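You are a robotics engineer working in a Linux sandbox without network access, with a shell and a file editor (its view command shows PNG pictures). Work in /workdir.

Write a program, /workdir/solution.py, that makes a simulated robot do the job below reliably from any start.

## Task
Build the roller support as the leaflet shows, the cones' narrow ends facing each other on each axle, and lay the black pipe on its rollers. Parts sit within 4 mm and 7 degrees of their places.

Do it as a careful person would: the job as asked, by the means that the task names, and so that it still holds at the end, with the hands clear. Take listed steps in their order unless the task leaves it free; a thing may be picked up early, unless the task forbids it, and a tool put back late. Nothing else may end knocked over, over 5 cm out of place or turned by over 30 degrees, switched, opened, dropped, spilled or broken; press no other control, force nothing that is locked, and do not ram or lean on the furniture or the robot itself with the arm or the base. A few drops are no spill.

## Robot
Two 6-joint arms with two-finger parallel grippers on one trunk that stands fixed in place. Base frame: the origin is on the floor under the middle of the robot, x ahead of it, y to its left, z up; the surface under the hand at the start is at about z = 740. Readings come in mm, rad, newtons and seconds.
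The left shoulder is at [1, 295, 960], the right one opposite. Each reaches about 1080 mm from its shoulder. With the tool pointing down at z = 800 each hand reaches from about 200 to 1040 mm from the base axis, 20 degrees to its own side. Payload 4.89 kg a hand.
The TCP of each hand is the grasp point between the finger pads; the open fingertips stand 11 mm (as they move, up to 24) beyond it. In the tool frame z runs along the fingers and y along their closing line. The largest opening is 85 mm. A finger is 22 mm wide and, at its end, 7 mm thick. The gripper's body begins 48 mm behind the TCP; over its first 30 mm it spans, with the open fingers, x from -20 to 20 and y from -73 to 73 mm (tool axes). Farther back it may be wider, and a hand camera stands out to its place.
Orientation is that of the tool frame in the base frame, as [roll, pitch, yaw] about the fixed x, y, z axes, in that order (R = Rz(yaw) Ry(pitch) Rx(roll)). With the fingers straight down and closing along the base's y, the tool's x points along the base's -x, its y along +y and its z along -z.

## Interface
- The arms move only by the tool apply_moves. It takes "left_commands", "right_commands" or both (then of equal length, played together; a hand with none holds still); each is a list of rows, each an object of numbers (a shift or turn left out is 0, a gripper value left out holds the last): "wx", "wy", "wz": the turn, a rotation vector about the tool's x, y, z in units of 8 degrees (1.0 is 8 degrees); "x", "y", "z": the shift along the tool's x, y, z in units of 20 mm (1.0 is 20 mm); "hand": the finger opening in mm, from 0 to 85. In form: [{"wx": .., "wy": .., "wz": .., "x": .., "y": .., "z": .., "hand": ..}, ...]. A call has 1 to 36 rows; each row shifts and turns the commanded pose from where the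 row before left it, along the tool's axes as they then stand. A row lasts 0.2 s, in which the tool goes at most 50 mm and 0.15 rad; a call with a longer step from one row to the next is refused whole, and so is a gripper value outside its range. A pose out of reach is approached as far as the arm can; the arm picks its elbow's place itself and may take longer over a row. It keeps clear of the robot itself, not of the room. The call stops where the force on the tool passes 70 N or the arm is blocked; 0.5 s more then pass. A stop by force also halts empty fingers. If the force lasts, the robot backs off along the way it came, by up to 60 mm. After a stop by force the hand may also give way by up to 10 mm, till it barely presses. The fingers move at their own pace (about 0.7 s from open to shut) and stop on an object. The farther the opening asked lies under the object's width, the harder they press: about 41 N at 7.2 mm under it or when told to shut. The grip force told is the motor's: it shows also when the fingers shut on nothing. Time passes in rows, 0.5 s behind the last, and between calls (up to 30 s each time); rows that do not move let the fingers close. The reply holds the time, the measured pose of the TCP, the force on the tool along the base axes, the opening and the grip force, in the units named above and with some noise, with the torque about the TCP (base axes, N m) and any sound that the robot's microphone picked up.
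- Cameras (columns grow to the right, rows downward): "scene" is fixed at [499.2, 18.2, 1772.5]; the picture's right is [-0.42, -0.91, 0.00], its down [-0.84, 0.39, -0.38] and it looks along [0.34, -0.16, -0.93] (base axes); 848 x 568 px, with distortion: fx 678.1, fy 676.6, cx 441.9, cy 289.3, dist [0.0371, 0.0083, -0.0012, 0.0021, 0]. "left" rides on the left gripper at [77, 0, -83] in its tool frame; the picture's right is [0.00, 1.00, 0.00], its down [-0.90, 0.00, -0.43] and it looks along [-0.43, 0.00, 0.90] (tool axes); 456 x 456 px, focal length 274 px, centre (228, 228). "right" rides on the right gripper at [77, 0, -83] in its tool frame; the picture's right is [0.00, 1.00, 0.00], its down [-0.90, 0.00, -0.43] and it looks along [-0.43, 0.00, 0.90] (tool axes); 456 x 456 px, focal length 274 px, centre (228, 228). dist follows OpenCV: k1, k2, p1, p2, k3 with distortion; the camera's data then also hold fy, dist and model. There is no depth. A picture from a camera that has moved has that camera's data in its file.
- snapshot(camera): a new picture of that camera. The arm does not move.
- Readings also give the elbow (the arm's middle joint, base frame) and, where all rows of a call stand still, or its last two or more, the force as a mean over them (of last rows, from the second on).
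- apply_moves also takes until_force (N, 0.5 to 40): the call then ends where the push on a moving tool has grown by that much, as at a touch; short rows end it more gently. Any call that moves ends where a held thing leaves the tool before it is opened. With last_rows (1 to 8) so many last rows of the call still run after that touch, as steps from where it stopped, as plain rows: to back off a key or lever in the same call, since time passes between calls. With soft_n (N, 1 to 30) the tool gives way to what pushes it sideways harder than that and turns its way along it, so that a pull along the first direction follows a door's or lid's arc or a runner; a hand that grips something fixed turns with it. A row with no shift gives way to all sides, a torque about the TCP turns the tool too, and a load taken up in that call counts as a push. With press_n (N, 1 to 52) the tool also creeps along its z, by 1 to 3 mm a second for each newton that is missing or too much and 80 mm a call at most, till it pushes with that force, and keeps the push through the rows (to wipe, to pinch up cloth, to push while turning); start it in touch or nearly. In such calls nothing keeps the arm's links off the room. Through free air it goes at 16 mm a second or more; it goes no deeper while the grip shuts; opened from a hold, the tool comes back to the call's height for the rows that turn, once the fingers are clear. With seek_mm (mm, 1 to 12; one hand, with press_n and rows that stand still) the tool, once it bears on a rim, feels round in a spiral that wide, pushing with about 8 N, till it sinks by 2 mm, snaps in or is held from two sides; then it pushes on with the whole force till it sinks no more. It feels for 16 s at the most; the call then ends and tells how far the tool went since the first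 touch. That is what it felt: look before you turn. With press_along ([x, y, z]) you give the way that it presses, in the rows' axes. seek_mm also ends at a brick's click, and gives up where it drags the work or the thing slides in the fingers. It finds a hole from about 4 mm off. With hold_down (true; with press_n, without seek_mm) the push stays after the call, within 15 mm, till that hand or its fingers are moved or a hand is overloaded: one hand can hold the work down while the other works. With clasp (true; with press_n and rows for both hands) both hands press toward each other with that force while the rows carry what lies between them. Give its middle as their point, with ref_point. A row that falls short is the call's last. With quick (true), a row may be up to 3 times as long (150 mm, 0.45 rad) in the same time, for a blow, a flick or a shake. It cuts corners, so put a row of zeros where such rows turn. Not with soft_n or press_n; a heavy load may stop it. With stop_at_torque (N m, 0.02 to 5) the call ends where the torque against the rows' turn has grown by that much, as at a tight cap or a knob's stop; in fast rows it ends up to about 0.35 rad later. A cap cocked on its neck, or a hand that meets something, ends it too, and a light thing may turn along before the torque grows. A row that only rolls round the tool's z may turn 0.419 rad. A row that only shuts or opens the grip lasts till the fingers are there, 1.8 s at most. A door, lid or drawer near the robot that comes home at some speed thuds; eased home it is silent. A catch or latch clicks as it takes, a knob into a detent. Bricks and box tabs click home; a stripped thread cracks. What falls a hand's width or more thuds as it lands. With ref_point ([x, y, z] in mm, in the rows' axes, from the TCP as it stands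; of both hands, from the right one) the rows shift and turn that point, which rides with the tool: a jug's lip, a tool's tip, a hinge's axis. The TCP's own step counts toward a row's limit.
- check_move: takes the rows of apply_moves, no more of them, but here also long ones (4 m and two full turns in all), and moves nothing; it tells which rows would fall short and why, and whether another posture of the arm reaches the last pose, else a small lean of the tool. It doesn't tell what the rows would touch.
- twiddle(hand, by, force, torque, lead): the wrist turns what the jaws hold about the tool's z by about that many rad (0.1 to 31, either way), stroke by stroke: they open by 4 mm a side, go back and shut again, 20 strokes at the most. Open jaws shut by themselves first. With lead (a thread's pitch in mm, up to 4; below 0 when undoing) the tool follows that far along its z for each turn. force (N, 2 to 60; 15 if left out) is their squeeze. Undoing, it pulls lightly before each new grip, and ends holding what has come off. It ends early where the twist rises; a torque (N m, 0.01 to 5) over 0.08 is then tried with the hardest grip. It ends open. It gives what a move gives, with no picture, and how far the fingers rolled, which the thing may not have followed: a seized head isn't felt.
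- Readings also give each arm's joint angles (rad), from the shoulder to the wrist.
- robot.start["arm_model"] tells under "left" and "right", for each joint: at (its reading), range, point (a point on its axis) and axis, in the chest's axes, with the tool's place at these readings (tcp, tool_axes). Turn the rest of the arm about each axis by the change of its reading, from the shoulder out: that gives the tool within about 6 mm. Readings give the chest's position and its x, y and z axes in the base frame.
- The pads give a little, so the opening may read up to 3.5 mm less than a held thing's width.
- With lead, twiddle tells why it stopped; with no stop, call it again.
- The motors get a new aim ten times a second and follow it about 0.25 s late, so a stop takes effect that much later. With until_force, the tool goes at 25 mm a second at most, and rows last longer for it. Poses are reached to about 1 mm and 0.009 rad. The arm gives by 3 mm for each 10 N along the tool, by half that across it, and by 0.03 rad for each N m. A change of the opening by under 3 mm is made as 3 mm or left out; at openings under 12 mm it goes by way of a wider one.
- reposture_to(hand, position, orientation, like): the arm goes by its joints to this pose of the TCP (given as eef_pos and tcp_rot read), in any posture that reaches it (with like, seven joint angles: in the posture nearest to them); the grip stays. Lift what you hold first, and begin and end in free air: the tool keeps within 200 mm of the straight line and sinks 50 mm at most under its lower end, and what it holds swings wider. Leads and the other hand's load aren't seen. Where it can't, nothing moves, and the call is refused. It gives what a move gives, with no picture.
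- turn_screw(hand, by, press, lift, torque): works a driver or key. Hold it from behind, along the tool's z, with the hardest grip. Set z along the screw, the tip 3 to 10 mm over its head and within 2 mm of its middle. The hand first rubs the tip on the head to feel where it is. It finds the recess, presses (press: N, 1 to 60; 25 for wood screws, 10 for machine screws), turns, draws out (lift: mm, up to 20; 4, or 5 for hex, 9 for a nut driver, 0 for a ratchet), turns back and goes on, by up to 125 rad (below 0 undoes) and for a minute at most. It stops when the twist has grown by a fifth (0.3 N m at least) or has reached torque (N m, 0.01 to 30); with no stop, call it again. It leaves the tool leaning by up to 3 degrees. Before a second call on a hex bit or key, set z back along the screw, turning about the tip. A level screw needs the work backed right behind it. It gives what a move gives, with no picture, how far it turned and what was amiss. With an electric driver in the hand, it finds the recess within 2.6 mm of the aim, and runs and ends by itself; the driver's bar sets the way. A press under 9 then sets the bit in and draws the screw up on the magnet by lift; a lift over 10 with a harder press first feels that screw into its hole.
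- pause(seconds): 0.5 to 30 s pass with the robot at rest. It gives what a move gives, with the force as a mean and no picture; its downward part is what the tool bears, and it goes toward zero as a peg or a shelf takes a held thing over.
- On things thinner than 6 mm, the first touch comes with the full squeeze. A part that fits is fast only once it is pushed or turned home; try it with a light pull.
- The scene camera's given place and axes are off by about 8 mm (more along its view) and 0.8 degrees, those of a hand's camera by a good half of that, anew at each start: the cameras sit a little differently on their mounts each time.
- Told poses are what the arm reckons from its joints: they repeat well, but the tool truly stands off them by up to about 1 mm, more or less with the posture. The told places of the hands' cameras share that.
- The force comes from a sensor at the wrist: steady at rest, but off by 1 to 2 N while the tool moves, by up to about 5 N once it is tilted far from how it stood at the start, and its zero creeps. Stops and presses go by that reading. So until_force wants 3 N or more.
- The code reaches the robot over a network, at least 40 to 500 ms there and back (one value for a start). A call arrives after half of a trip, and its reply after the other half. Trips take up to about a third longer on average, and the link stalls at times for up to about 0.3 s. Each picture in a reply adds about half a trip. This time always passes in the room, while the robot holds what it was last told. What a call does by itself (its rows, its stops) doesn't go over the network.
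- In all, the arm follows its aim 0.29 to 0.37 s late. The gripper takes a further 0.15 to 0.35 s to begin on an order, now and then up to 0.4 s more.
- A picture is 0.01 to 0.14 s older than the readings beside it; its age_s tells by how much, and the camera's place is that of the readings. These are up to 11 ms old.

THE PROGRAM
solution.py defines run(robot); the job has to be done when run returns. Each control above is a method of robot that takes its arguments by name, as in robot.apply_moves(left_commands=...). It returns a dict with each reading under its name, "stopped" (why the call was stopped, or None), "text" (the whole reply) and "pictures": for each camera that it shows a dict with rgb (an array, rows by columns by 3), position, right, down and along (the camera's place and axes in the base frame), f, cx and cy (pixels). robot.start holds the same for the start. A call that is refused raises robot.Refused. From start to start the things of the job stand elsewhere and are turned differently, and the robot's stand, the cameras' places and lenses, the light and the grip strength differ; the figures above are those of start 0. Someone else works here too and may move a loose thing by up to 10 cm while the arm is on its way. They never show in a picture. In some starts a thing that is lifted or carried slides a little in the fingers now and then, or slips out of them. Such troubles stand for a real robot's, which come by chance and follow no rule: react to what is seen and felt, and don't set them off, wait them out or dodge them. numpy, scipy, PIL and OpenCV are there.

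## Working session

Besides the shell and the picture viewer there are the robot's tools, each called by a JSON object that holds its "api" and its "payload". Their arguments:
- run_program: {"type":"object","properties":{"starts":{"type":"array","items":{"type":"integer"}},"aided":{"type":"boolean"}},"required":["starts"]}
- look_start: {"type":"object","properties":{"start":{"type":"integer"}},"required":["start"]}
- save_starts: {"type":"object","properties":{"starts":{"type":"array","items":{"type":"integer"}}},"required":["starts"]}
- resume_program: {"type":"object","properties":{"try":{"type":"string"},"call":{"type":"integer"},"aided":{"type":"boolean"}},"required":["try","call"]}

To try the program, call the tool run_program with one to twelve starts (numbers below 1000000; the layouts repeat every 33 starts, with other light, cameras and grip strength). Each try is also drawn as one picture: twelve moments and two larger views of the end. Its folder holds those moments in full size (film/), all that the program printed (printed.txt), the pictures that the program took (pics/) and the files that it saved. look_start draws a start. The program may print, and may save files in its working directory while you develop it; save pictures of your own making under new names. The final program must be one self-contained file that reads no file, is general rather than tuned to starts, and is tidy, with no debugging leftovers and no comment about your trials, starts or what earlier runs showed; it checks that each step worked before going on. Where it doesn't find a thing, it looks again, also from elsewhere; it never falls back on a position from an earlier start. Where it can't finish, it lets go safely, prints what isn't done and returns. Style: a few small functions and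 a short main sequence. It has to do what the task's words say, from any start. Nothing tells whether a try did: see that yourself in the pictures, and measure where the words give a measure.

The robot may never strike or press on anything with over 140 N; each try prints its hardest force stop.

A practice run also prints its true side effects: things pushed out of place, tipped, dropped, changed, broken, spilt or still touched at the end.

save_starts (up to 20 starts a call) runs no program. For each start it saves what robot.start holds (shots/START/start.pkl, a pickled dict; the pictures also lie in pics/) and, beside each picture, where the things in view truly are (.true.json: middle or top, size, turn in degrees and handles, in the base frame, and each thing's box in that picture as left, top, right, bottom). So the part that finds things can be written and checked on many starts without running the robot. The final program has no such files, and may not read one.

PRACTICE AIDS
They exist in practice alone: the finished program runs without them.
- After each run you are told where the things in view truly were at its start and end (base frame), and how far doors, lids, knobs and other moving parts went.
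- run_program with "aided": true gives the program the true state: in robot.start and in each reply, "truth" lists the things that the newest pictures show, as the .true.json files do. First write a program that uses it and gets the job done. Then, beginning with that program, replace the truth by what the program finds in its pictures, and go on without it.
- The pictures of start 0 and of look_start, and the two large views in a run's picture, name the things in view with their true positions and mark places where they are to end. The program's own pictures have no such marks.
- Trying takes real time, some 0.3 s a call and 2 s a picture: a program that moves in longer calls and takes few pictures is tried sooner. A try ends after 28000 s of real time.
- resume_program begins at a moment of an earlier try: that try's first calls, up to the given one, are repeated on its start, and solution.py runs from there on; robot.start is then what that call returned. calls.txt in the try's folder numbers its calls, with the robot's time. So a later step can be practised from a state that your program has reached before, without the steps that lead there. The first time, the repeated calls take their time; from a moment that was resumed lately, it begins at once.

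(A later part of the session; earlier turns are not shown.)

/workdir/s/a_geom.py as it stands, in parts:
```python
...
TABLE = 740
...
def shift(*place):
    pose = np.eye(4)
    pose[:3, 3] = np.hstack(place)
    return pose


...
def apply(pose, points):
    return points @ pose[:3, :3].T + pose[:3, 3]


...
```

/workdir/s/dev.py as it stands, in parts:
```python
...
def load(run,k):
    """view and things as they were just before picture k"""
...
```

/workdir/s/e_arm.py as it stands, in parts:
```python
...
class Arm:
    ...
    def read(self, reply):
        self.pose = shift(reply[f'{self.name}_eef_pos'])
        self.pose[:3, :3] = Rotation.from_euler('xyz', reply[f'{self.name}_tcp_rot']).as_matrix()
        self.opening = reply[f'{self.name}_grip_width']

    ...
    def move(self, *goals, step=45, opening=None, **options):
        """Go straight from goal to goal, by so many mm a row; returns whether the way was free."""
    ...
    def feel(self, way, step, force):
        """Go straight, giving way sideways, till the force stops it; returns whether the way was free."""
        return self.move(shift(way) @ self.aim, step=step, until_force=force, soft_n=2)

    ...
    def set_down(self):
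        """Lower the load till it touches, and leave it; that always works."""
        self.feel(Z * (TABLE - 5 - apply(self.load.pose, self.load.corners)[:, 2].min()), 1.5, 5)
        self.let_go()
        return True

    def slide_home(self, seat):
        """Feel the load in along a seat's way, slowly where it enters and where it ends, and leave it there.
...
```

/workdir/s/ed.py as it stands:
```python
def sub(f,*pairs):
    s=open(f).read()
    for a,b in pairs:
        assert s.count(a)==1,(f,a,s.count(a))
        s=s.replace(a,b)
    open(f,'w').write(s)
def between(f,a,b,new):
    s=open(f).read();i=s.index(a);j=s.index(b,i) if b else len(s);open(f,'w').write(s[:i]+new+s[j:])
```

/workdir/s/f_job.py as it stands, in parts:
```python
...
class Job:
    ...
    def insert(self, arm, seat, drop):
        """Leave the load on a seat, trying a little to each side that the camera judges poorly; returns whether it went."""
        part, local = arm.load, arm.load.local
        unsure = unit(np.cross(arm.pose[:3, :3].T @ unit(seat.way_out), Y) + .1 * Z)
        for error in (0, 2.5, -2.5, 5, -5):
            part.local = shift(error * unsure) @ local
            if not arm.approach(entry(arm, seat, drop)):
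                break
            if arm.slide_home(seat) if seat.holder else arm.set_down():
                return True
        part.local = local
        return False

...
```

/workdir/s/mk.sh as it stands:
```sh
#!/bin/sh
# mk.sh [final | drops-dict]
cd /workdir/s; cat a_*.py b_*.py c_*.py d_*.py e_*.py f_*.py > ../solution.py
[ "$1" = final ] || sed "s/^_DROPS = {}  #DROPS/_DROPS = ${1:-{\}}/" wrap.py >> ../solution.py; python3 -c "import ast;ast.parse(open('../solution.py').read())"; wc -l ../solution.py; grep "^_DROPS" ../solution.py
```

{"api": "run_program", "payload": {"starts": [1,2,3,5,20,14], "aided": true}}

```text
start 1: the program ran to its end; ended at 5 s after 4 calls; force stops 0; side effects: none; picture: runs/026_start1/film.png
truly, at the start (base frame, mm): roller chair middle [740.0, 23.0, 774.0], turned -174.0 degrees; spacer sleeve middle [888.0, 247.0, 794.0], turned -90.0 degrees; cone roller middle [881.0, 185.0, 794.0], turned -90.0 degrees; cone roller middle [881.0, 105.0, 794.0], turned -90.0 degrees; spacer sleeve middle [888.0, 43.0, 794.0], turned -90.0 degrees; linch pin middle [690.0, 250.0, 774.0], turned -90.0 degrees; spacer sleeve middle [888.0, -323.0, 794.0], turned -90.0 degrees; cone roller middle [881.0, -385.0, 794.0], turned -90.0 degrees; cone roller middle [881.0, -465.0, 794.0], turned -90.0 degrees; spacer sleeve middle [888.0, -527.0, 794.0], turned -90.0 degrees; linch pin middle [750.0, 250.0, 774.0], turned -90.0 degrees; front cheek middle [705.0, 172.0, 769.0], turned -6.0 degrees; heating pipe middle [716.0, -410.0, 770.0], turned -180.0 degrees
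truly, at the end (base frame, mm): roller chair middle [740.0, 23.0, 774.0], turned -174.0 degrees; spacer sleeve middle [888.0, 247.0, 794.0], turned -90.0 degrees; cone roller middle [881.0, 185.0, 794.0], turned -90.0 degrees; cone roller middle [881.0, 105.0, 794.0], turned -90.0 degrees; spacer sleeve middle [888.0, 43.0, 794.0], turned -90.0 degrees; linch pin middle [690.0, 250.0, 774.0], turned -90.0 degrees; spacer sleeve middle [888.0, -323.0, 794.0], turned -90.0 degrees; cone roller middle [881.0, -385.0, 794.0], turned -90.0 degrees; cone roller middle [881.0, -465.0, 794.0], turned -90.0 degrees; spacer sleeve middle [888.0, -527.0, 794.0], turned -90.0 degrees; linch pin middle [750.0, 250.0, 774.0], turned -90.0 degrees; front cheek middle [705.0, 172.0, 769.0], turned -6.0 degrees; heating pipe middle [716.0, -410.0, 770.0], turned -180.0 degrees
                 ~~~~^^^^^^^^^^^^^^^^^^^^^^^^^^^^^^^^^^^^^^^^^^^^^^^^^^^^^^^^^^^^^^^^^^^
  File "solution.py", line 261, in near
    for number, (low, high) in enumerate(np.array(boxes) + [[-margin], [margin]]):
                ^^^^^^^^^^^
ValueError: not enough values to unpack (expected 2, got 0)

start 2: the program ran to its end; ended at 6 s after 4 calls; force stops 0; side effects: none; picture: runs/026_start2/film.png
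truly, at the start (base frame, mm): roller chair middle [791.0, -138.0, 774.0], turned 171.0 degrees; spacer sleeve middle [938.0, 197.0, 794.0], turned -90.0 degrees; cone roller middle [932.0, 135.0, 794.0], turned -90.0 degrees; cone roller middle [932.0, 55.0, 794.0], turned -90.0 degrees; spacer sleeve middle [937.0, -7.0, 794.0], turned -90.0 degrees; linch pin middle [740.0, 200.0, 774.0], turned -90.0 degrees; spacer sleeve middle [937.0, -373.0, 794.0], turned -90.0 degrees; cone roller middle [931.0, -435.0, 794.0], turned -90.0 degrees; cone roller middle [931.0, -515.0, 794.0], turned -90.0 degrees; spacer sleeve middle [937.0, -577.0, 794.0], turned -90.0 degrees; linch pin middle [800.0, 200.0, 774.0], turned -90.0 degrees; front cheek middle [780.0, 61.0, 769.0], turned -45.0 degrees; heating pipe middle [765.0, -460.0, 770.0], turned -180.0 degrees
truly, at the end (base frame, mm): roller chair middle [791.0, -138.0, 774.0], turned 171.0 degrees; spacer sleeve middle [938.0, 197.0, 794.0], turned -90.0 degrees; cone roller middle [932.0, 135.0, 794.0], turned -90.0 degrees; cone roller middle [932.0, 55.0, 794.0], turned -90.0 degrees; spacer sleeve middle [937.0, -7.0, 794.0], turned -90.0 degrees; linch pin middle [740.0, 200.0, 774.0], turned -90.0 degrees; spacer sleeve middle [937.0, -373.0, 794.0], turned -90.0 degrees; cone roller middle [931.0, -435.0, 794.0], turned -90.0 degrees; cone roller middle [931.0, -515.0, 794.0], turned -90.0 degrees; spacer sleeve middle [937.0, -577.0, 794.0], turned -90.0 degrees; linch pin middle [800.0, 200.0, 774.0], turned -90.0 degrees; front cheek middle [780.0, 61.0, 769.0], turned -45.0 degrees; heating pipe middle [765.0, -460.0, 770.0], turned -180.0 degrees
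                 ~~~~^^^^^^^^^^^^^^^^^^^^^^^^^^^^^^^^^^^^^^^^^^^^^^^^^^^^^^^^^^^^^^^^^^^
  File "solution.py", line 261, in near
    for number, (low, high) in enumerate(np.array(boxes) + [[-margin], [margin]]):
                ^^^^^^^^^^^
ValueError: not enough values to unpack (expected 2, got 0)

start 3: the program ran to its end; ended at 7 s after 4 calls; force stops 0; side effects: none; picture: runs/026_start3/film.png
truly, at the start (base frame, mm): roller chair middle [790.0, -149.0, 774.0], turned -102.0 degrees; spacer sleeve middle [888.0, 197.0, 794.0], turned -90.0 degrees; cone roller middle [882.0, 135.0, 794.0], turned -90.0 degrees; cone roller middle [882.0, 55.0, 794.0], turned -90.0 degrees; spacer sleeve middle [887.0, -7.0, 794.0], turned -90.0 degrees; linch pin middle [690.0, 200.0, 774.0], turned -90.0 degrees; spacer sleeve middle [887.0, -373.0, 794.0], turned -90.0 degrees; cone roller middle [881.0, -435.0, 794.0], turned -90.0 degrees; cone roller middle [881.0, -515.0, 794.0], turned -90.0 degrees; spacer sleeve middle [887.0, -577.0, 794.0], turned -90.0 degrees; linch pin middle [750.0, 200.0, 774.0], turned -90.0 degrees; front cheek middle [711.0, 51.0, 769.0], turned 148.0 degrees; heating pipe middle [715.0, -460.0, 770.0], turned -180.0 degrees
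truly, at the end (base frame, mm): roller chair middle [790.0, -149.0, 774.0], turned -102.0 degrees; spacer sleeve middle [888.0, 197.0, 794.0], turned -90.0 degrees; cone roller middle [882.0, 135.0, 794.0], turned -90.0 degrees; cone roller middle [882.0, 55.0, 794.0], turned -90.0 degrees; spacer sleeve middle [887.0, -7.0, 794.0], turned -90.0 degrees; linch pin middle [690.0, 200.0, 774.0], turned -90.0 degrees; spacer sleeve middle [887.0, -373.0, 794.0], turned -90.0 degrees; cone roller middle [881.0, -435.0, 794.0], turned -90.0 degrees; cone roller middle [881.0, -515.0, 794.0], turned -90.0 degrees; spacer sleeve middle [887.0, -577.0, 794.0], turned -90.0 degrees; linch pin middle [750.0, 200.0, 774.0], turned -90.0 degrees; front cheek middle [711.0, 51.0, 769.0], turned 148.0 degrees; heating pipe middle [715.0, -460.0, 770.0], turned -180.0 degrees; leaflet middle [1040.0, -193.0, 873.0], turned -91.0 degrees
                 ~~~~^^^^^^^^^^^^^^^^^^^^^^^^^^^^^^^^^^^^^^^^^^^^^^^^^^^^^^^^^^^^^^^^^^^
  File "solution.py", line 261, in near
    for number, (low, high) in enumerate(np.array(boxes) + [[-margin], [margin]]):
                ^^^^^^^^^^^
ValueError: not enough values to unpack (expected 2, got 0)

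start 5: the program ran to its end; ended at 6 s after 4 calls; force stops 0; side effects: none; picture: runs/026_start5/film.png
truly, at the start (base frame, mm): roller chair middle [817.0, -172.0, 774.0], turned -97.0 degrees; spacer sleeve middle [888.0, 247.0, 794.0], turned -90.0 degrees; cone roller middle [881.0, 185.0, 794.0], turned -90.0 degrees; cone roller middle [881.0, 105.0, 794.0], turned -90.0 degrees; spacer sleeve middle [888.0, 43.0, 794.0], turned -90.0 degrees; linch pin middle [690.0, 250.0, 774.0], turned -90.0 degrees; spacer sleeve middle [888.0, -323.0, 794.0], turned -90.0 degrees; cone roller middle [881.0, -385.0, 794.0], turned -90.0 degrees; cone roller middle [881.0, -465.0, 794.0], turned -90.0 degrees; spacer sleeve middle [888.0, -527.0, 794.0], turned -90.0 degrees; linch pin middle [750.0, 250.0, 774.0], turned -90.0 degrees; front cheek middle [647.0, -41.0, 769.0], turned -96.0 degrees; heating pipe middle [716.0, -410.0, 770.0], turned -180.0 degrees
truly, at the end (base frame, mm): roller chair middle [817.0, -172.0, 774.0], turned -97.0 degrees; spacer sleeve middle [888.0, 247.0, 794.0], turned -90.0 degrees; cone roller middle [881.0, 185.0, 794.0], turned -90.0 degrees; cone roller middle [881.0, 105.0, 794.0], turned -90.0 degrees; spacer sleeve middle [888.0, 43.0, 794.0], turned -90.0 degrees; linch pin middle [690.0, 250.0, 774.0], turned -90.0 degrees; spacer sleeve middle [888.0, -323.0, 794.0], turned -90.0 degrees; cone roller middle [881.0, -385.0, 794.0], turned -90.0 degrees; cone roller middle [881.0, -465.0, 794.0], turned -90.0 degrees; spacer sleeve middle [888.0, -527.0, 794.0], turned -90.0 degrees; linch pin middle [750.0, 250.0, 774.0], turned -90.0 degrees; front cheek middle [647.0, -41.0, 769.0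], turned -96.0 degrees; heating pipe middle [716.0, -410.0, 770.0], turned -180.0 degrees; leaflet middle [1042.0, -140.0, 873.0], turned -90.0 degrees
                 ~~~~^^^^^^^^^^^^^^^^^^^^^^^^^^^^^^^^^^^^^^^^^^^^^^^^^^^^^^^^^^^^^^^^^^^
  File "solution.py", line 261, in near
    for number, (low, high) in enumerate(np.array(boxes) + [[-margin], [margin]]):
                ^^^^^^^^^^^
ValueError: not enough values to unpack (expected 2, got 0)

start 20: the program ran to its end; ended at 5 s after 4 calls; force stops 0; side effects: none; picture: runs/026_start20/film.png
truly, at the start (base frame, mm): roller chair middle [789.0, -194.0, 774.0], turned -81.0 degrees; spacer sleeve middle [888.0, 197.0, 794.0], turned -90.0 degrees; cone roller middle [881.0, 135.0, 794.0], turned -90.0 degrees; cone roller middle [881.0, 55.0, 794.0], turned -90.0 degrees; spacer sleeve middle [888.0, -7.0, 794.0], turned -90.0 degrees; linch pin middle [690.0, 200.0, 774.0], turned -90.0 degrees; spacer sleeve middle [888.0, -373.0, 794.0], turned -90.0 degrees; cone roller middle [881.0, -435.0, 794.0], turned -90.0 degrees; cone roller middle [881.0, -515.0, 794.0], turned -90.0 degrees; spacer sleeve middle [888.0, -577.0, 794.0], turned -90.0 degrees; linch pin middle [750.0, 200.0, 774.0], turned -90.0 degrees; front cheek middle [1013.0, 122.0, 769.0], turned 67.0 degrees; heating pipe middle [716.0, -460.0, 770.0], turned -180.0 degrees
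truly, at the end (base frame, mm): roller chair middle [789.0, -194.0, 774.0], turned -81.0 degrees; spacer sleeve middle [888.0, 197.0, 794.0], turned -90.0 degrees; cone roller middle [881.0, 135.0, 794.0], turned -90.0 degrees; cone roller middle [881.0, 55.0, 794.0], turned -90.0 degrees; spacer sleeve middle [888.0, -7.0, 794.0], turned -90.0 degrees; linch pin middle [690.0, 200.0, 774.0], turned -90.0 degrees; spacer sleeve middle [888.0, -373.0, 794.0], turned -90.0 degrees; cone roller middle [881.0, -435.0, 794.0], turned -90.0 degrees; cone roller middle [881.0, -515.0, 794.0], turned -90.0 degrees; spacer sleeve middle [888.0, -577.0, 794.0], turned -90.0 degrees; front cheek middle [1013.0, 122.0, 769.0], turned 67.0 degrees; heating pipe middle [716.0, -460.0, 770.0], turned -180.0 degrees
                 ~~~~^^^^^^^^^^^^^^^^^^^^^^^^^^^^^^^^^^^^^^^^^^^^^^^^^^^^^^^^^^^^^^^^^^^
  File "solution.py", line 261, in near
    for number, (low, high) in enumerate(np.array(boxes) + [[-margin], [margin]]):
                ^^^^^^^^^^^
ValueError: not enough values to unpack (expected 2, got 0)

start 14: the program ran to its end; ended at 7 s after 4 calls; force stops 0; side effects: none; picture: runs/026_start14/film.png
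truly, at the start (base frame, mm): roller chair middle [792.0, -137.0, 774.0], turned 167.0 degrees; spacer sleeve middle [888.0, 247.0, 794.0], turned -90.0 degrees; cone roller middle [882.0, 185.0, 794.0], turned -90.0 degrees; cone roller middle [882.0, 105.0, 794.0], turned -90.0 degrees; spacer sleeve middle [888.0, 43.0, 794.0], turned -90.0 degrees; linch pin middle [690.0, 250.0, 774.0], turned -90.0 degrees; spacer sleeve middle [887.0, -323.0, 794.0], turned -90.0 degrees; cone roller middle [881.0, -385.0, 794.0], turned -90.0 degrees; cone roller middle [881.0, -465.0, 794.0], turned -90.0 degrees; spacer sleeve middle [887.0, -527.0, 794.0], turned -90.0 degrees; linch pin middle [750.0, 250.0, 774.0], turned -90.0 degrees; front cheek middle [751.0, 71.0, 769.0], turned -7.0 degrees; heating pipe middle [715.0, -410.0, 770.0], turned -180.0 degrees
truly, at the end (base frame, mm): roller chair middle [792.0, -137.0, 774.0], turned 167.0 degrees; spacer sleeve middle [888.0, 247.0, 794.0], turned -90.0 degrees; cone roller middle [882.0, 185.0, 794.0], turned -90.0 degrees; cone roller middle [882.0, 105.0, 794.0], turned -90.0 degrees; spacer sleeve middle [888.0, 43.0, 794.0], turned -90.0 degrees; linch pin middle [690.0, 250.0, 774.0], turned -90.0 degrees; spacer sleeve middle [887.0, -323.0, 794.0], turned -90.0 degrees; cone roller middle [881.0, -385.0, 794.0], turned -90.0 degrees; cone roller middle [881.0, -465.0, 794.0], turned -90.0 degrees; spacer sleeve middle [887.0, -527.0, 794.0], turned -90.0 degrees; linch pin middle [750.0, 250.0, 774.0], turned -90.0 degrees; front cheek middle [751.0, 71.0, 769.0], turned -7.0 degrees; heating pipe middle [715.0, -410.0, 770.0], turned -180.0 degrees
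                 ~~~~^^^^^^^^^^^^^^^^^^^^^^^^^^^^^^^^^^^^^^^^^^^^^^^^^^^^^^^^^^^^^^^^^^^
  File "solution.py", line 261, in near
    for number, (low, high) in enumerate(np.array(boxes) + [[-margin], [margin]]):
                ^^^^^^^^^^^
ValueError: not enough values to unpack (expected 2, got 0)
```

```bash
cd /workdir/s; python3 - <<'E'
exec(open('ed.py').read())
sub('b_models.py',("np.array(boxes) + [[-margin]","np.reshape(boxes, (-1, 2, 3)) + [[-margin]"))
E
./mk.sh
```

```text
1251 ../solution.py
_DROPS = {}
```

{"api": "run_program", "payload": {"starts": [1], "aided": true}}

```text
start 1: the program ran to its end; ended at 972 s after 347 calls; force stops 0; side effects: none; picture: runs/027_start1/film.png
truly, at the start (base frame, mm): roller chair middle [740.0, 23.0, 774.0], turned -174.0 degrees; spacer sleeve middle [888.0, 247.0, 794.0], turned -90.0 degrees; cone roller middle [881.0, 185.0, 794.0], turned -90.0 degrees; cone roller middle [881.0, 105.0, 794.0], turned -90.0 degrees; spacer sleeve middle [888.0, 43.0, 794.0], turned -90.0 degrees; linch pin middle [690.0, 250.0, 774.0], turned -90.0 degrees; spacer sleeve middle [888.0, -323.0, 794.0], turned -90.0 degrees; cone roller middle [881.0, -385.0, 794.0], turned -90.0 degrees; cone roller middle [881.0, -465.0, 794.0], turned -90.0 degrees; spacer sleeve middle [888.0, -527.0, 794.0], turned -90.0 degrees; linch pin middle [750.0, 250.0, 774.0], turned -90.0 degrees; front cheek middle [705.0, 172.0, 769.0], turned -6.0 degrees; heating pipe middle [716.0, -410.0, 770.0], turned -180.0 degrees
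truly, at the end (base frame, mm): roller chair middle [740.0, 23.0, 774.0], turned -174.0 degrees; spacer sleeve middle [789.0, 42.0, 794.0], turned -174.0 degrees; cone roller middle [791.0, 18.0, 794.0], turned 6.0 degrees; cone roller middle [692.0, 7.0, 794.0], turned -174.0 degrees; spacer sleeve middle [797.0, -36.0, 794.0], turned -174.0 degrees; linch pin middle [686.0, 52.0, 802.0], turned 156.0 degrees; spacer sleeve middle [697.0, -47.0, 794.0], turned -174.0 degrees; cone roller middle [695.0, -23.0, 794.0], turned -174.0 degrees; cone roller middle [794.0, -13.0, 794.0], turned -174.0 degrees; spacer sleeve middle [689.0, 31.0, 794.0], turned -174.0 degrees; linch pin middle [787.0, 62.0, 802.0], turned 6.0 degrees; front cheek middle [735.0, 62.0, 779.0], turned -174.0 degrees; heating pipe middle [746.0, -3.0, 835.0], turned -84.0 degrees
```

```bash
cd /workdir/s; python3 chk.py 27
```

```text
== 027_start1 OK  1.0 1.2 1.1 1.1 1.2 1.2 1.0 1.5 1.5/0 0.8/5 1.4/5 3.4/0 
  303.0 cone L0.6 SLIP Xtravel [p35 cone 0.72 e3 t7/180] [p38 cone 0.79 e2 t7/172] 
  681.2 cheek R0.6 !slide_home 
  840.1 pipe R1.0 !slide_home Xput [p81 pipe 0.88 e1 t90/90] [p84 pipe 0.88 e1 t90/90]
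```

```bash
cd /workdir/runs/027_start1; awk '$1>675' log.txt | cut -c1-220
```

```text
 676.0 c229   STOP right row 9 (right hand): the force on the tool changed by as muc [786.3, 50.3, 797.8] F [0.2, 2.5, -1.1] w 22.9
 676.0 c229   home F [0.2, 2.5, -1.1] off [-0.2 -0.1 0.1] axis [1.0 0 0]
 681.2 c233   see p58 sleeve 0.63[-1.3 0 0 0 0 0] 0.79[0.5 0.1 -1.7 0.1 0.7 0.4] -> err[-0.9 0.4 -0.6] tilt90/91 
 681.2 c233 PLAN cheek right cost 0.6 hold 0 from [706.3 184.6 785.0] to [736.6 47.7 795.7] held [0 0 -2.0] axis [-1.0 0 -0.1] 1.2s
 693.0 c236   see p59 cheek 0.87[0.1 -1.2 0 0 0 -0.1] 0.92[0.8 -1.2 0 0 0 -0.1] -> err[-0.2 -0.1 0.5] tilt0/0 
 713.3 c242   held p60 cheek 0.73[0.2 0.1 0 0 0 0] 1  err[-0.1 -0.1 -0.2] tilt0/0
 713.3 c242   see p60 chair 0.68[-0.1 -0.4 0 0 0 -0.2] 0.67[0 -0.6 0 0 0 -0.4] -> err[-0.5 -0.2 0.5] tilt0/0 
 718.9 c244   held p61 cheek 0.83[0.2 -0.3 0 0 0 0] 1  err[-0.3 0.3 -0.5] tilt0/0
 723.4 c246   STOP right row 13 (right hand): the force on the tool changed by as mu [733.5, 69.4, 793.4] F [2.0, 1.5, -1.9] w 6.0
 725.0 c247   STOP right row 5 (right hand): the force on the tool changed by as muc [733.5, 69.5, 793.4] F [1.7, 1.9, -3.1] w 6.0
 726.6 c248   STOP right row 5 (right hand): the force on the tool changed by as muc [733.5, 69.5, 793.4] F [1.7, 1.9, -2.9] w 6.0
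 727.8 c249  TROUBLE slide_home False
 732.4 c251   STOP right row 14 (right hand): the force on the tool changed by as mu [734.2, 69.4, 793.4] F [0.4, -0.3, -4.4] w 6.0
 738.2 c254   STOP right row 9 (right hand): the force on the tool changed by as muc [736.3, 47.1, 793.3] F [0.9, 1.5, -3.0] w 6.0
 738.2 c254   home F [0.9, 1.5, -3.0] off [0.6 -0.7 -2.2] axis [1.0 0 0]
 743.5 c258   see p62 cheek 0.70[0 0.9 0 0 0 -0.1] 0.78[0.1 0.8 0.2 -0.6 -1.1 -0.1] -> err[-0.6 0.8 -0.9] tilt0/0 
 743.5 c258 PLAN pin left cost 2.5 hold 0 from [689.6 249.9 774.5] to [685.8 51.9 802.0] held [-10.5 0 28.3] axis [-0.1 0 1.0] 0.9s
 752.0 c261   see p63 pin 0.84[-0.5 0 0 0 0 0] 0.84[-0.7 -0.1 -0.2 -0.3 0.2 -0.5] -> err[0.2 -1.3 1.0] tilt180/180 
 772.1 c267   held p64 pin 0.68[0 -0.1 0.6 0 0 0] 1  err[-0.5 -0.2 0.7] tilt179/180
 772.1 c267   see p64 chair 0.67[0.9 -0.1 0 0 0 -0.1] 0.64[1.4 -0.2 0 0 0 -0.2] -> err[-0.4 -1.2 0.5] tilt0/0 
 775.6 c269   held p65 pin 0.81[0 0 0.8 0 0 0] 1  err[-0.2 -0.9 0.1] tilt179/180
 784.7 c273   STOP left row 9 (left hand): the force on the tool changed by as much [685.3, 58.6, 833.1] F [0.8, -0.3, 2.0] w 16.1
 784.7 c273   home F [0.8, -0.3, 2.0] off [-0.7 0.3 1.0] axis [1.0 0 0]
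 789.9 c277   see p66 pin 0.24[-1.7 -0.1 0 0 0 0.1] 0.86[0.1 -0.9 0.7 0.1 0.9 4.1] -> err[-0.1 -1.2 0.9] tilt175/176 
 789.9 c277 PLAN pin left cost 2.7 hold 0 from [750.3 248.7 774.5] to [786.0 61.7 802.0] held [9.9 0 27.9] axis [0.3 0 1.0] 0.3s
 796.3 c279   see p67 pin 0.82[-0.3 0 0 0 0 -0.1] 0.85[0.2 -0.1 0.8 0.1 -1.2 -0.6] -> err[0.3 -1.4 0.8] tilt180/180 
 822.2 c286   held p68 pin 0.72[0 0.4 0.5 0 0 0] 1  err[-0.5 -0.2 0.8] tilt180/180
 822.2 c286   see p68 chair 0.88[-0.5 0.5 0 0 0 0] 0.87[-0.6 0.9 0 0 0 0.2] -> err[0.5 -1.1 0.5] tilt0/0 
 825.7 c288   held p69 pin 0.85[0 0.5 0.6 0 0 0] 1  err[0 0.4 0.5] tilt180/180
 834.8 c292   STOP left row 10 (left hand): the force on the tool changed by as muc [786.2, 63.1, 832.0] F [-0.4, 0.4, 2.5] w 16.1
 834.8 c292   home F [-0.4, 0.4, 2.5] off [0.6 0.1 0.7] axis [1.0 0 0]
 840.1 c296   see p70 pin 0.19[1.4 0.1 0 0 0 -0.1] 0.86[0.9 0.8 -0.6 0.3 0 -4.4] -> err[0.2 0.4 -0.2] tilt175/176 
 840.1 c296 PLAN pipe right cost 1.0 hold 0 from [715.8 -411.4 769.5] to [743.4 -3.9 835.7] held [0 0 1.7] axis [-1.0 0 0] 0.4s
 850.9 c299   see p71 pipe 0.93[0.1 -0.1 -0.8 0 -0.1 0] 0.94[0.1 -0.2 -0.6 -1.3 -0.2 0] -> err[-1.2 0.3 -1.3] tilt90/90 
 876.1 c306   held p72 pipe 0.84[-0.4 0.1 0.1 0 0.1 0] 1  err[-0.2 0.3 -1.3] tilt90/90
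 876.1 c306   see p72 chair 0.69[-0.7 -0.8 0 0 0 0] 0.90[-1.0 -1.2 0 0 0 -0.2] -> err[-0.5 -0.3 0.5] tilt0/0 
 879.0 c308   held p73 pipe 0.85[-0.2 -0.1 0 0 0 0] 1  err[0 0 -1.0] tilt90/90
 891.9 c316  TROUBLE slide_home False
 900.2 c320   STOP right row 6 (right hand): the force on the tool changed by as muc [744.8, -2.8, 835.5] F [1.1, 1.1, -1.0] w 46.8
 900.2 c320   home F [1.1, 1.1, -1.0] off [0 0.9 -2.0] axis [1.0 0 0]
 904.8 c324   see p74 pipe 0.58[0.1 0.1 1.6 0 -0.2 0] 0.84[2.2 0.3 0.6 -0.6 0 0] -> err[-0.8 0.3 -0.7] tilt90/90 
 904.8 c324  TROUBLE in put Missing the pipe is not where it was
 915.7 c329   search p76 chair 0.94 [747.4 -50.8 740.0 0 0 -83.8] None err[-0.6 -0.3 0.5] tilt0/0 2.7s
 933.8 c335   search p79 chair 0.93 [747.4 -50.7 740.0 0 0 -83.8] None err[-0.6 -0.2 0.5] tilt0/0 5.3s
 950.4 c339   search p81 pipe 0.88 [745.1 -2.4 834.8 2.8 0.3 6.2] chair err[-0.9 0.6 -0.2] tilt90/90 0.5s
 966.3 c345   search p84 pipe 0.88 [745.0 -2.3 834.6 2.2 0.3 6.3] chair err[-1.0 0.7 -0.4] tilt90/90 0.8s
```

View /workdir/runs/027_start1/film.png

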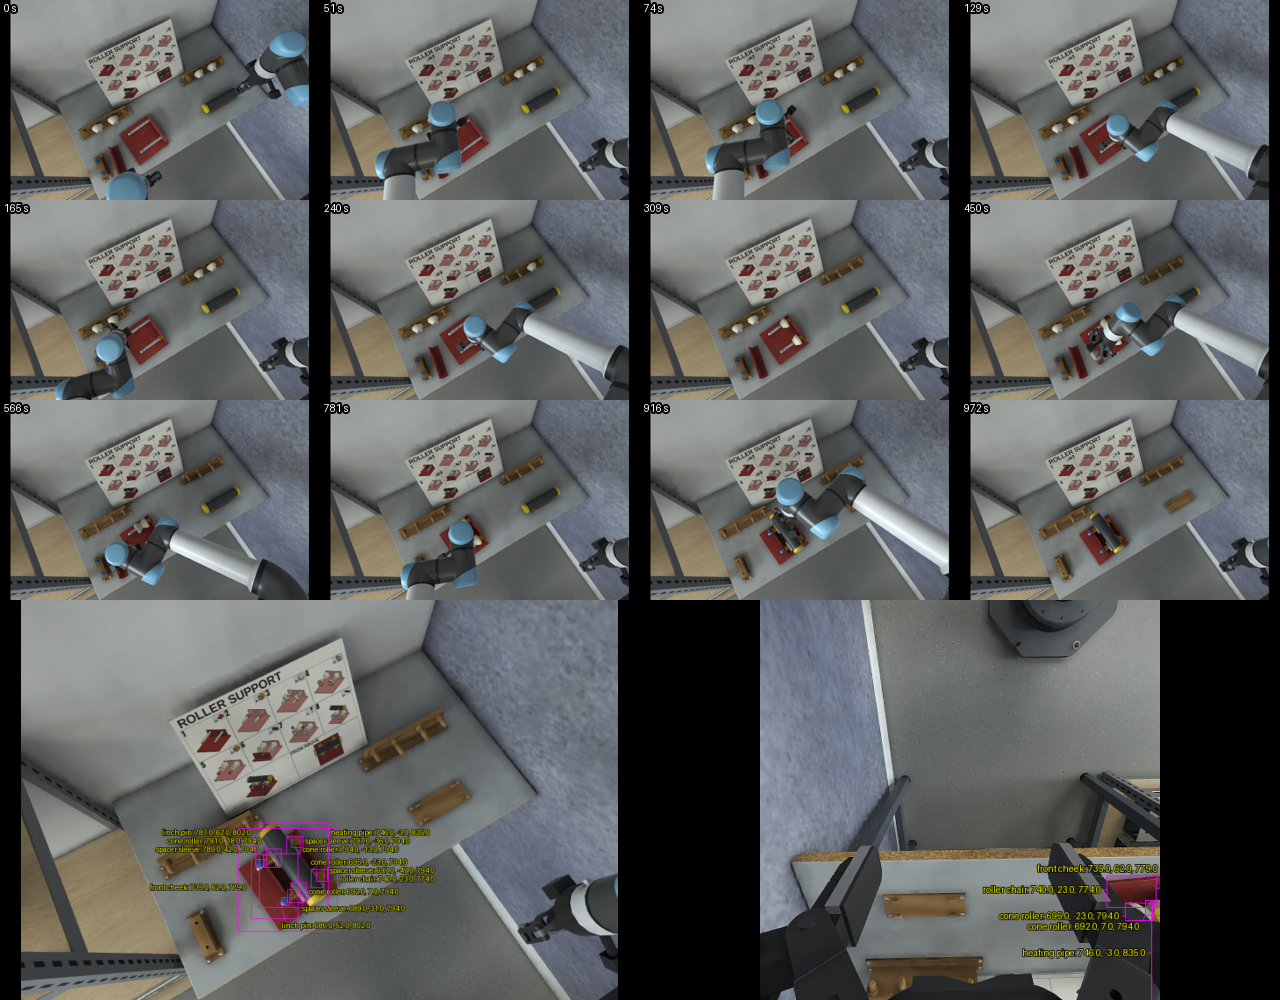

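```bash
cd /workdir/runs/027_start1; sed -n '306,322p' calls.txt | cut -c1-330; python3 - <<'E'
import pickle,glob
for k in (72,73,74):
    d=pickle.load(open(f'v_{k:03d}.pkl','rb'));print(d['right_eef_pos'],d['right_force'],[t for t in d['truth'] if 'pipe' in t['name']][0]['centre'])
E
```

```text
306 876.2 s snapshot
307 879.0 s apply_moves
308 879.1 s snapshot
309 880.4 s apply_moves
310 884.4 s apply_moves
311 885.6 s apply_moves
312 886.8 s apply_moves
313 888.0 s apply_moves
314 889.1 s apply_moves
315 890.3 s apply_moves
316 891.9 s apply_moves
317 893.3 s apply_moves
318 897.3 s apply_moves
319 898.5 s apply_moves
320 900.2 s apply_moves
321 901.8 s apply_moves
322 903.6 s apply_moves
[742.0, -3.8, 873.3] [0.3, -0.6, -4.5] [743.0, -4.0, 873.0]
[741.2, -3.1, 850.6] [-0.1, 0.3, -4.8] [742.0, -3.0, 850.0]
[745.0, -2.7, 898.5] [0.3, 0.3, -1.0] [746.0, -3.0, 835.0]
```

```bash
cd /workdir/s; python3 - <<'E'
exec(open('ed.py').read())
sub('e_arm.py',("""        self.feel(Z * (TABLE - 5 - apply(self.load.pose, self.load.corners)[:, 2].min()), 1.5, 5)
""","""        height = apply(self.load.pose, self.load.corners)[:, 2].min() - TABLE
        self.move(shift(0, 0, -height - 5) @ self.aim, step=1.5, until_force=5)
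"""))
sub('f_job.py',("arm.slide_home(seat) if seat.holder else","arm.slide_home(seat) if seat.holder and seat.kind != 'pipe' else"))
E
./mk.sh
```

```text
1252 ../solution.py
_DROPS = {}
```

{"api": "run_program", "payload": {"starts": [2,3,5,20,14,15], "aided": true}}

```text
start 2: the program ran to its end; ended at 797 s after 289 calls; force stops 0; side effects: none; picture: runs/028_start2/film.png
truly, at the start (base frame, mm): roller chair middle [791.0, -138.0, 774.0], turned 171.0 degrees; spacer sleeve middle [938.0, 197.0, 794.0], turned -90.0 degrees; cone roller middle [932.0, 135.0, 794.0], turned -90.0 degrees; cone roller middle [932.0, 55.0, 794.0], turned -90.0 degrees; spacer sleeve middle [937.0, -7.0, 794.0], turned -90.0 degrees; linch pin middle [740.0, 200.0, 774.0], turned -90.0 degrees; spacer sleeve middle [937.0, -373.0, 794.0], turned -90.0 degrees; cone roller middle [931.0, -435.0, 794.0], turned -90.0 degrees; cone roller middle [931.0, -515.0, 794.0], turned -90.0 degrees; spacer sleeve middle [937.0, -577.0, 794.0], turned -90.0 degrees; linch pin middle [800.0, 200.0, 774.0], turned -90.0 degrees; front cheek middle [780.0, 61.0, 769.0], turned -45.0 degrees; heating pipe middle [765.0, -460.0, 770.0], turned -180.0 degrees
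truly, at the end (base frame, mm): roller chair middle [791.0, -138.0, 774.0], turned 171.0 degrees; spacer sleeve middle [842.0, -133.0, 794.0], turned 171.0 degrees; cone roller middle [839.0, -157.0, 794.0], turned -9.0 degrees; cone roller middle [740.0, -142.0, 794.0], turned -9.0 degrees; spacer sleeve middle [831.0, -210.0, 794.0], turned 171.0 degrees; linch pin middle [746.0, -97.0, 802.0], turned 171.0 degrees; spacer sleeve middle [732.0, -195.0, 794.0], turned 171.0 degrees; cone roller middle [735.0, -171.0, 794.0], turned 171.0 degrees; cone roller middle [834.0, -186.0, 794.0], turned 171.0 degrees; spacer sleeve middle [744.0, -118.0, 794.0], turned 171.0 degrees; linch pin middle [846.0, -112.0, 802.0], turned -54.0 degrees; front cheek middle [796.0, -100.0, 779.0], turned 171.0 degrees; heating pipe middle [787.0, -164.0, 835.0], turned -98.0 degrees

start 3: the program ran to its end; ended at 737 s after 282 calls; force stops 0; side effects: none; picture: runs/028_start3/film.png
truly, at the start (base frame, mm): roller chair middle [790.0, -149.0, 774.0], turned -102.0 degrees; spacer sleeve middle [888.0, 197.0, 794.0], turned -90.0 degrees; cone roller middle [882.0, 135.0, 794.0], turned -90.0 degrees; cone roller middle [882.0, 55.0, 794.0], turned -90.0 degrees; spacer sleeve middle [887.0, -7.0, 794.0], turned -90.0 degrees; linch pin middle [690.0, 200.0, 774.0], turned -90.0 degrees; spacer sleeve middle [887.0, -373.0, 794.0], turned -90.0 degrees; cone roller middle [881.0, -435.0, 794.0], turned -90.0 degrees; cone roller middle [881.0, -515.0, 794.0], turned -90.0 degrees; spacer sleeve middle [887.0, -577.0, 794.0], turned -90.0 degrees; linch pin middle [750.0, 200.0, 774.0], turned -90.0 degrees; front cheek middle [711.0, 51.0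, 769.0], turned 148.0 degrees; heating pipe middle [715.0, -460.0, 770.0], turned -180.0 degrees
truly, at the end (base frame, mm): roller chair middle [790.0, -149.0, 774.0], turned -102.0 degrees; spacer sleeve middle [788.0, -98.0, 794.0], turned -102.0 degrees; cone roller middle [811.0, -103.0, 794.0], turned 78.0 degrees; cone roller middle [790.0, -200.0, 794.0], turned 78.0 degrees; spacer sleeve middle [864.0, -114.0, 794.0], turned -102.0 degrees; linch pin middle [745.0, -191.0, 802.0], turned 78.0 degrees; spacer sleeve middle [843.0, -212.0, 794.0], turned -102.0 degrees; cone roller middle [820.0, -207.0, 794.0], turned -102.0 degrees; cone roller middle [841.0, -109.0, 794.0], turned -102.0 degrees; spacer sleeve middle [767.0, -195.0, 794.0], turned -102.0 degrees; linch pin middle [767.0, -94.0, 802.0], turned 33.0 degrees; front cheek middle [752.0, -141.0, 779.0], turned -102.0 degrees; heating pipe middle [815.0, -155.0, 835.0], turned -12.0 degrees

start 5: the program ran to its end; ended at 655 s after 259 calls; force stops 0; side effects: none; picture: runs/028_start5/film.png
truly, at the start (base frame, mm): roller chair middle [817.0, -172.0, 774.0], turned -97.0 degrees; spacer sleeve middle [888.0, 247.0, 794.0], turned -90.0 degrees; cone roller middle [881.0, 185.0, 794.0], turned -90.0 degrees; cone roller middle [881.0, 105.0, 794.0], turned -90.0 degrees; spacer sleeve middle [888.0, 43.0, 794.0], turned -90.0 degrees; linch pin middle [690.0, 250.0, 774.0], turned -90.0 degrees; spacer sleeve middle [888.0, -323.0, 794.0], turned -90.0 degrees; cone roller middle [881.0, -385.0, 794.0], turned -90.0 degrees; cone roller middle [881.0, -465.0, 794.0], turned -90.0 degrees; spacer sleeve middle [888.0, -527.0, 794.0], turned -90.0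 degrees; linch pin middle [750.0, 250.0, 774.0], turned -90.0 degrees; front cheek middle [647.0, -41.0, 769.0], turned -96.0 degrees; heating pipe middle [716.0, -410.0, 770.0], turned -180.0 degrees
truly, at the end (base frame, mm): roller chair middle [817.0, -172.0, 774.0], turned -97.0 degrees; spacer sleeve middle [810.0, -121.0, 794.0], turned -97.0 degrees; cone roller middle [834.0, -124.0, 794.0], turned 83.0 degrees; cone roller middle [822.0, -223.0, 794.0], turned 83.0 degrees; spacer sleeve middle [888.0, -131.0, 794.0], turned -97.0 degrees; linch pin middle [776.0, -218.0, 802.0], turned 8.0 degrees; spacer sleeve middle [875.0, -230.0, 794.0], turned -97.0 degrees; cone roller middle [852.0, -227.0, 794.0], turned -97.0 degrees; cone roller middle [864.0, -128.0, 794.0], turned -97.0 degrees; spacer sleeve middle [798.0, -220.0, 794.0], turned -97.0 degrees; linch pin middle [789.0, -118.0, 802.0], turned -97.0 degrees; front cheek middle [778.0, -168.0, 779.0], turned -97.0 degrees; heating pipe middle [843.0, -175.0, 835.0], turned -7.0 degrees

start 20: the program ran to its end; ended at 757 s after 271 calls; force stops 0; side effects: none; picture: runs/028_start20/film.png
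truly, at the start (base frame, mm): roller chair middle [789.0, -194.0, 774.0], turned -81.0 degrees; spacer sleeve middle [888.0, 197.0, 794.0], turned -90.0 degrees; cone roller middle [881.0, 135.0, 794.0], turned -90.0 degrees; cone roller middle [881.0, 55.0, 794.0], turned -90.0 degrees; spacer sleeve middle [888.0, -7.0, 794.0], turned -90.0 degrees; linch pin middle [690.0, 200.0, 774.0], turned -90.0 degrees; spacer sleeve middle [888.0, -373.0, 794.0], turned -90.0 degrees; cone roller middle [881.0, -435.0, 794.0], turned -90.0 degrees; cone roller middle [881.0, -515.0, 794.0], turned -90.0 degrees; spacer sleeve middle [888.0, -577.0, 794.0], turned -90.0 degrees; linch pin middle [750.0, 200.0, 774.0], turned -90.0 degrees; front cheek middle [1013.0, 122.0, 769.0], turned 67.0 degrees; heating pipe middle [716.0, -460.0, 770.0], turned -180.0 degrees
truly, at the end (base frame, mm): roller chair middle [789.0, -194.0, 774.0], turned -81.0 degrees; spacer sleeve middle [768.0, -147.0, 794.0], turned -81.0 degrees; cone roller middle [792.0, -143.0, 794.0], turned 99.0 degrees; cone roller middle [807.0, -242.0, 794.0], turned 99.0 degrees; spacer sleeve middle [845.0, -135.0, 794.0], turned -81.0 degrees; linch pin middle [762.0, -250.0, 802.0], turned -6.0 degrees; spacer sleeve middle [861.0, -234.0, 794.0], turned -81.0 degrees; cone roller middle [837.0, -237.0, 794.0], turned -81.0 degrees; cone roller middle [822.0, -139.0, 794.0], turned -81.0 degrees; spacer sleeve middle [783.0, -246.0, 794.0], turned -81.0 degrees; linch pin middle [747.0, -149.0, 802.0], turned 38.0 degrees; front cheek middle [750.0, -200.0, 779.0], turned -81.0 degrees; heating pipe middle [814.0, -190.0, 835.0], turned -171.0 degrees

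start 14: the program ran to its end; ended at 816 s after 276 calls; force stops 0; side effects: none; picture: runs/028_start14/film.png
truly, at the start (base frame, mm): roller chair middle [792.0, -137.0, 774.0], turned 167.0 degrees; spacer sleeve middle [888.0, 247.0, 794.0], turned -90.0 degrees; cone roller middle [882.0, 185.0, 794.0], turned -90.0 degrees; cone roller middle [882.0, 105.0, 794.0], turned -90.0 degrees; spacer sleeve middle [888.0, 43.0, 794.0], turned -90.0 degrees; linch pin middle [690.0, 250.0, 774.0], turned -90.0 degrees; spacer sleeve middle [887.0, -323.0, 794.0], turned -90.0 degrees; cone roller middle [881.0, -385.0, 794.0], turned -90.0 degrees; cone roller middle [881.0, -465.0, 794.0], turned -90.0 degrees; spacer sleeve middle [887.0, -527.0, 794.0], turned -90.0 degrees; linch pin middle [750.0, 250.0, 774.0], turned -90.0 degrees; front cheek middle [751.0, 71.0, 769.0], turned -7.0 degrees; heating pipe middle [715.0, -410.0, 770.0], turned -180.0 degrees
truly, at the end (base frame, mm): roller chair middle [792.0, -137.0, 774.0], turned 167.0 degrees; spacer sleeve middle [844.0, -135.0, 794.0], turned 167.0 degrees; cone roller middle [838.0, -159.0, 794.0], turned -13.0 degrees; cone roller middle [741.0, -137.0, 794.0], turned -13.0 degrees; spacer sleeve middle [827.0, -211.0, 794.0], turned 167.0 degrees; linch pin middle [752.0, -92.0, 802.0], turned 167.0 degrees; spacer sleeve middle [729.0, -190.0, 794.0], turned 167.0 degrees; cone roller middle [734.0, -166.0, 794.0], turned 167.0 degrees; cone roller middle [832.0, -188.0, 794.0], turned 167.0 degrees; spacer sleeve middle [746.0, -113.0, 794.0], turned 167.0 degrees; linch pin middle [849.0, -115.0, 802.0], turned -58.0 degrees; front cheek middle [801.0,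 -99.0, 779.0], turned 167.0 degrees; heating pipe middle [786.0, -162.0, 835.0], turned -102.0 degrees

start 15: the program ran to its end; ended at 832 s after 306 calls; force stops 0; side effects: none; picture: runs/028_start15/film.png
truly, at the start (base frame, mm): roller chair middle [763.0, -116.0, 774.0], turned -154.0 degrees; spacer sleeve middle [888.0, 297.0, 794.0], turned -90.0 degrees; cone roller middle [881.0, 235.0, 794.0], turned -90.0 degrees; cone roller middle [881.0, 155.0, 794.0], turned -90.0 degrees; spacer sleeve middle [888.0, 93.0, 794.0], turned -90.0 degrees; linch pin middle [690.0, 300.0, 774.0], turned -90.0 degrees; spacer sleeve middle [888.0, -273.0, 794.0], turned -90.0 degrees; cone roller middle [881.0, -335.0, 794.0], turned -90.0 degrees; cone roller middle [881.0, -415.0, 794.0], turned -90.0 degrees; spacer sleeve middle [888.0, -477.0, 794.0], turned -90.0 degrees; linch pin middle [750.0, 300.0, 774.0], turned -90.0 degrees; front cheek middle [749.0, 89.0, 769.0], turned 53.0 degrees; heating pipe middle [716.0, -360.0, 770.0], turned -180.0 degrees
truly, at the end (base frame, mm): roller chair middle [763.0, -116.0, 774.0], turned -154.0 degrees; spacer sleeve middle [803.0, -82.0, 794.0], turned -154.0 degrees; cone roller middle [813.0, -104.0, 794.0], turned 26.0 degrees; cone roller middle [723.0, -147.0, 794.0], turned 26.0 degrees; spacer sleeve middle [836.0, -153.0, 794.0], turned -154.0 degrees; linch pin middle [702.0, -106.0, 802.0], turned -154.0 degrees; spacer sleeve middle [746.0, -196.0, 794.0], turned -154.0 degrees; cone roller middle [736.0, -174.0, 794.0], turned -154.0 degrees; cone roller middle [826.0, -131.0, 794.0], turned -154.0 degrees; spacer sleeve middle [712.0, -126.0, 794.0], turned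 -154.0 degrees; linch pin middle [794.0, -64.0, 802.0], turned -154.0 degrees; front cheek middle [745.0, -81.0, 779.0], turned -154.0 degrees; heating pipe middle [774.0, -140.0, 835.0], turned -65.0 degrees
```

```bash
cd /workdir/s; python3 chk.py 28
```

```text
== 028_start2 OK  1.3 1.3 1.1 1.0 1.4 1.1 1.2 1.1 1.7/0 1.8/3 0.8/6 0.8/1 
  505.4 cheek R0.6 Xtake [p51 cheek 0.97 e1 t0/0] [p54 cheek 0.98 e1 t0/0] 
  649.6 pin L2.6 !slide_home 
== 028_start3 OK  1.2 1.1 1.2 1.2 1.1 1.2 1.0 1.2 1.2/0 0.5/5 1.5/5 1.0/0 
  461.8 cheek R0.2 sliderr[-0.5 1.7 -5.4] tilt0/0 !slide_home !slide_home Xput [p54 cheek 0.86 e1 t0/0] [p57 cheek 0.83 e0 t0/1] 
== 028_start5 OK  1.2 1.3 1.1 1.2 1.0 1.0 1.0 1.0 1.4/0 0.7/4 0.7/5 0.7/0 

== 028_start14 OK  1.4 1.5 1.0 1.1 1.1 1.0 1.0 1.2 1.2/0 0.9/5 0.9/6 0.8/1 

== 028_start15 OK  1.2 1.2 1.3 1.0 1.3 1.0 1.1 1.3 1.5/0 0.9/5 2.0/3 1.0/-1 
  287.8 cone L0.8 SLIP snd Xtravel [p35 cone 0.89 e0 t0/180] [p38 cone 0.91 e0 t0/180] 
== 028_start20 OK  1.3 1.2 1.0 1.3 1.3 1.0 1.5 1.1 1.3/0 1.2/6 1.2/5 1.0/0 
  480.8 cheek L11.9>via sliderr[0.6 -0.5 -2.5] tilt0/0 
```

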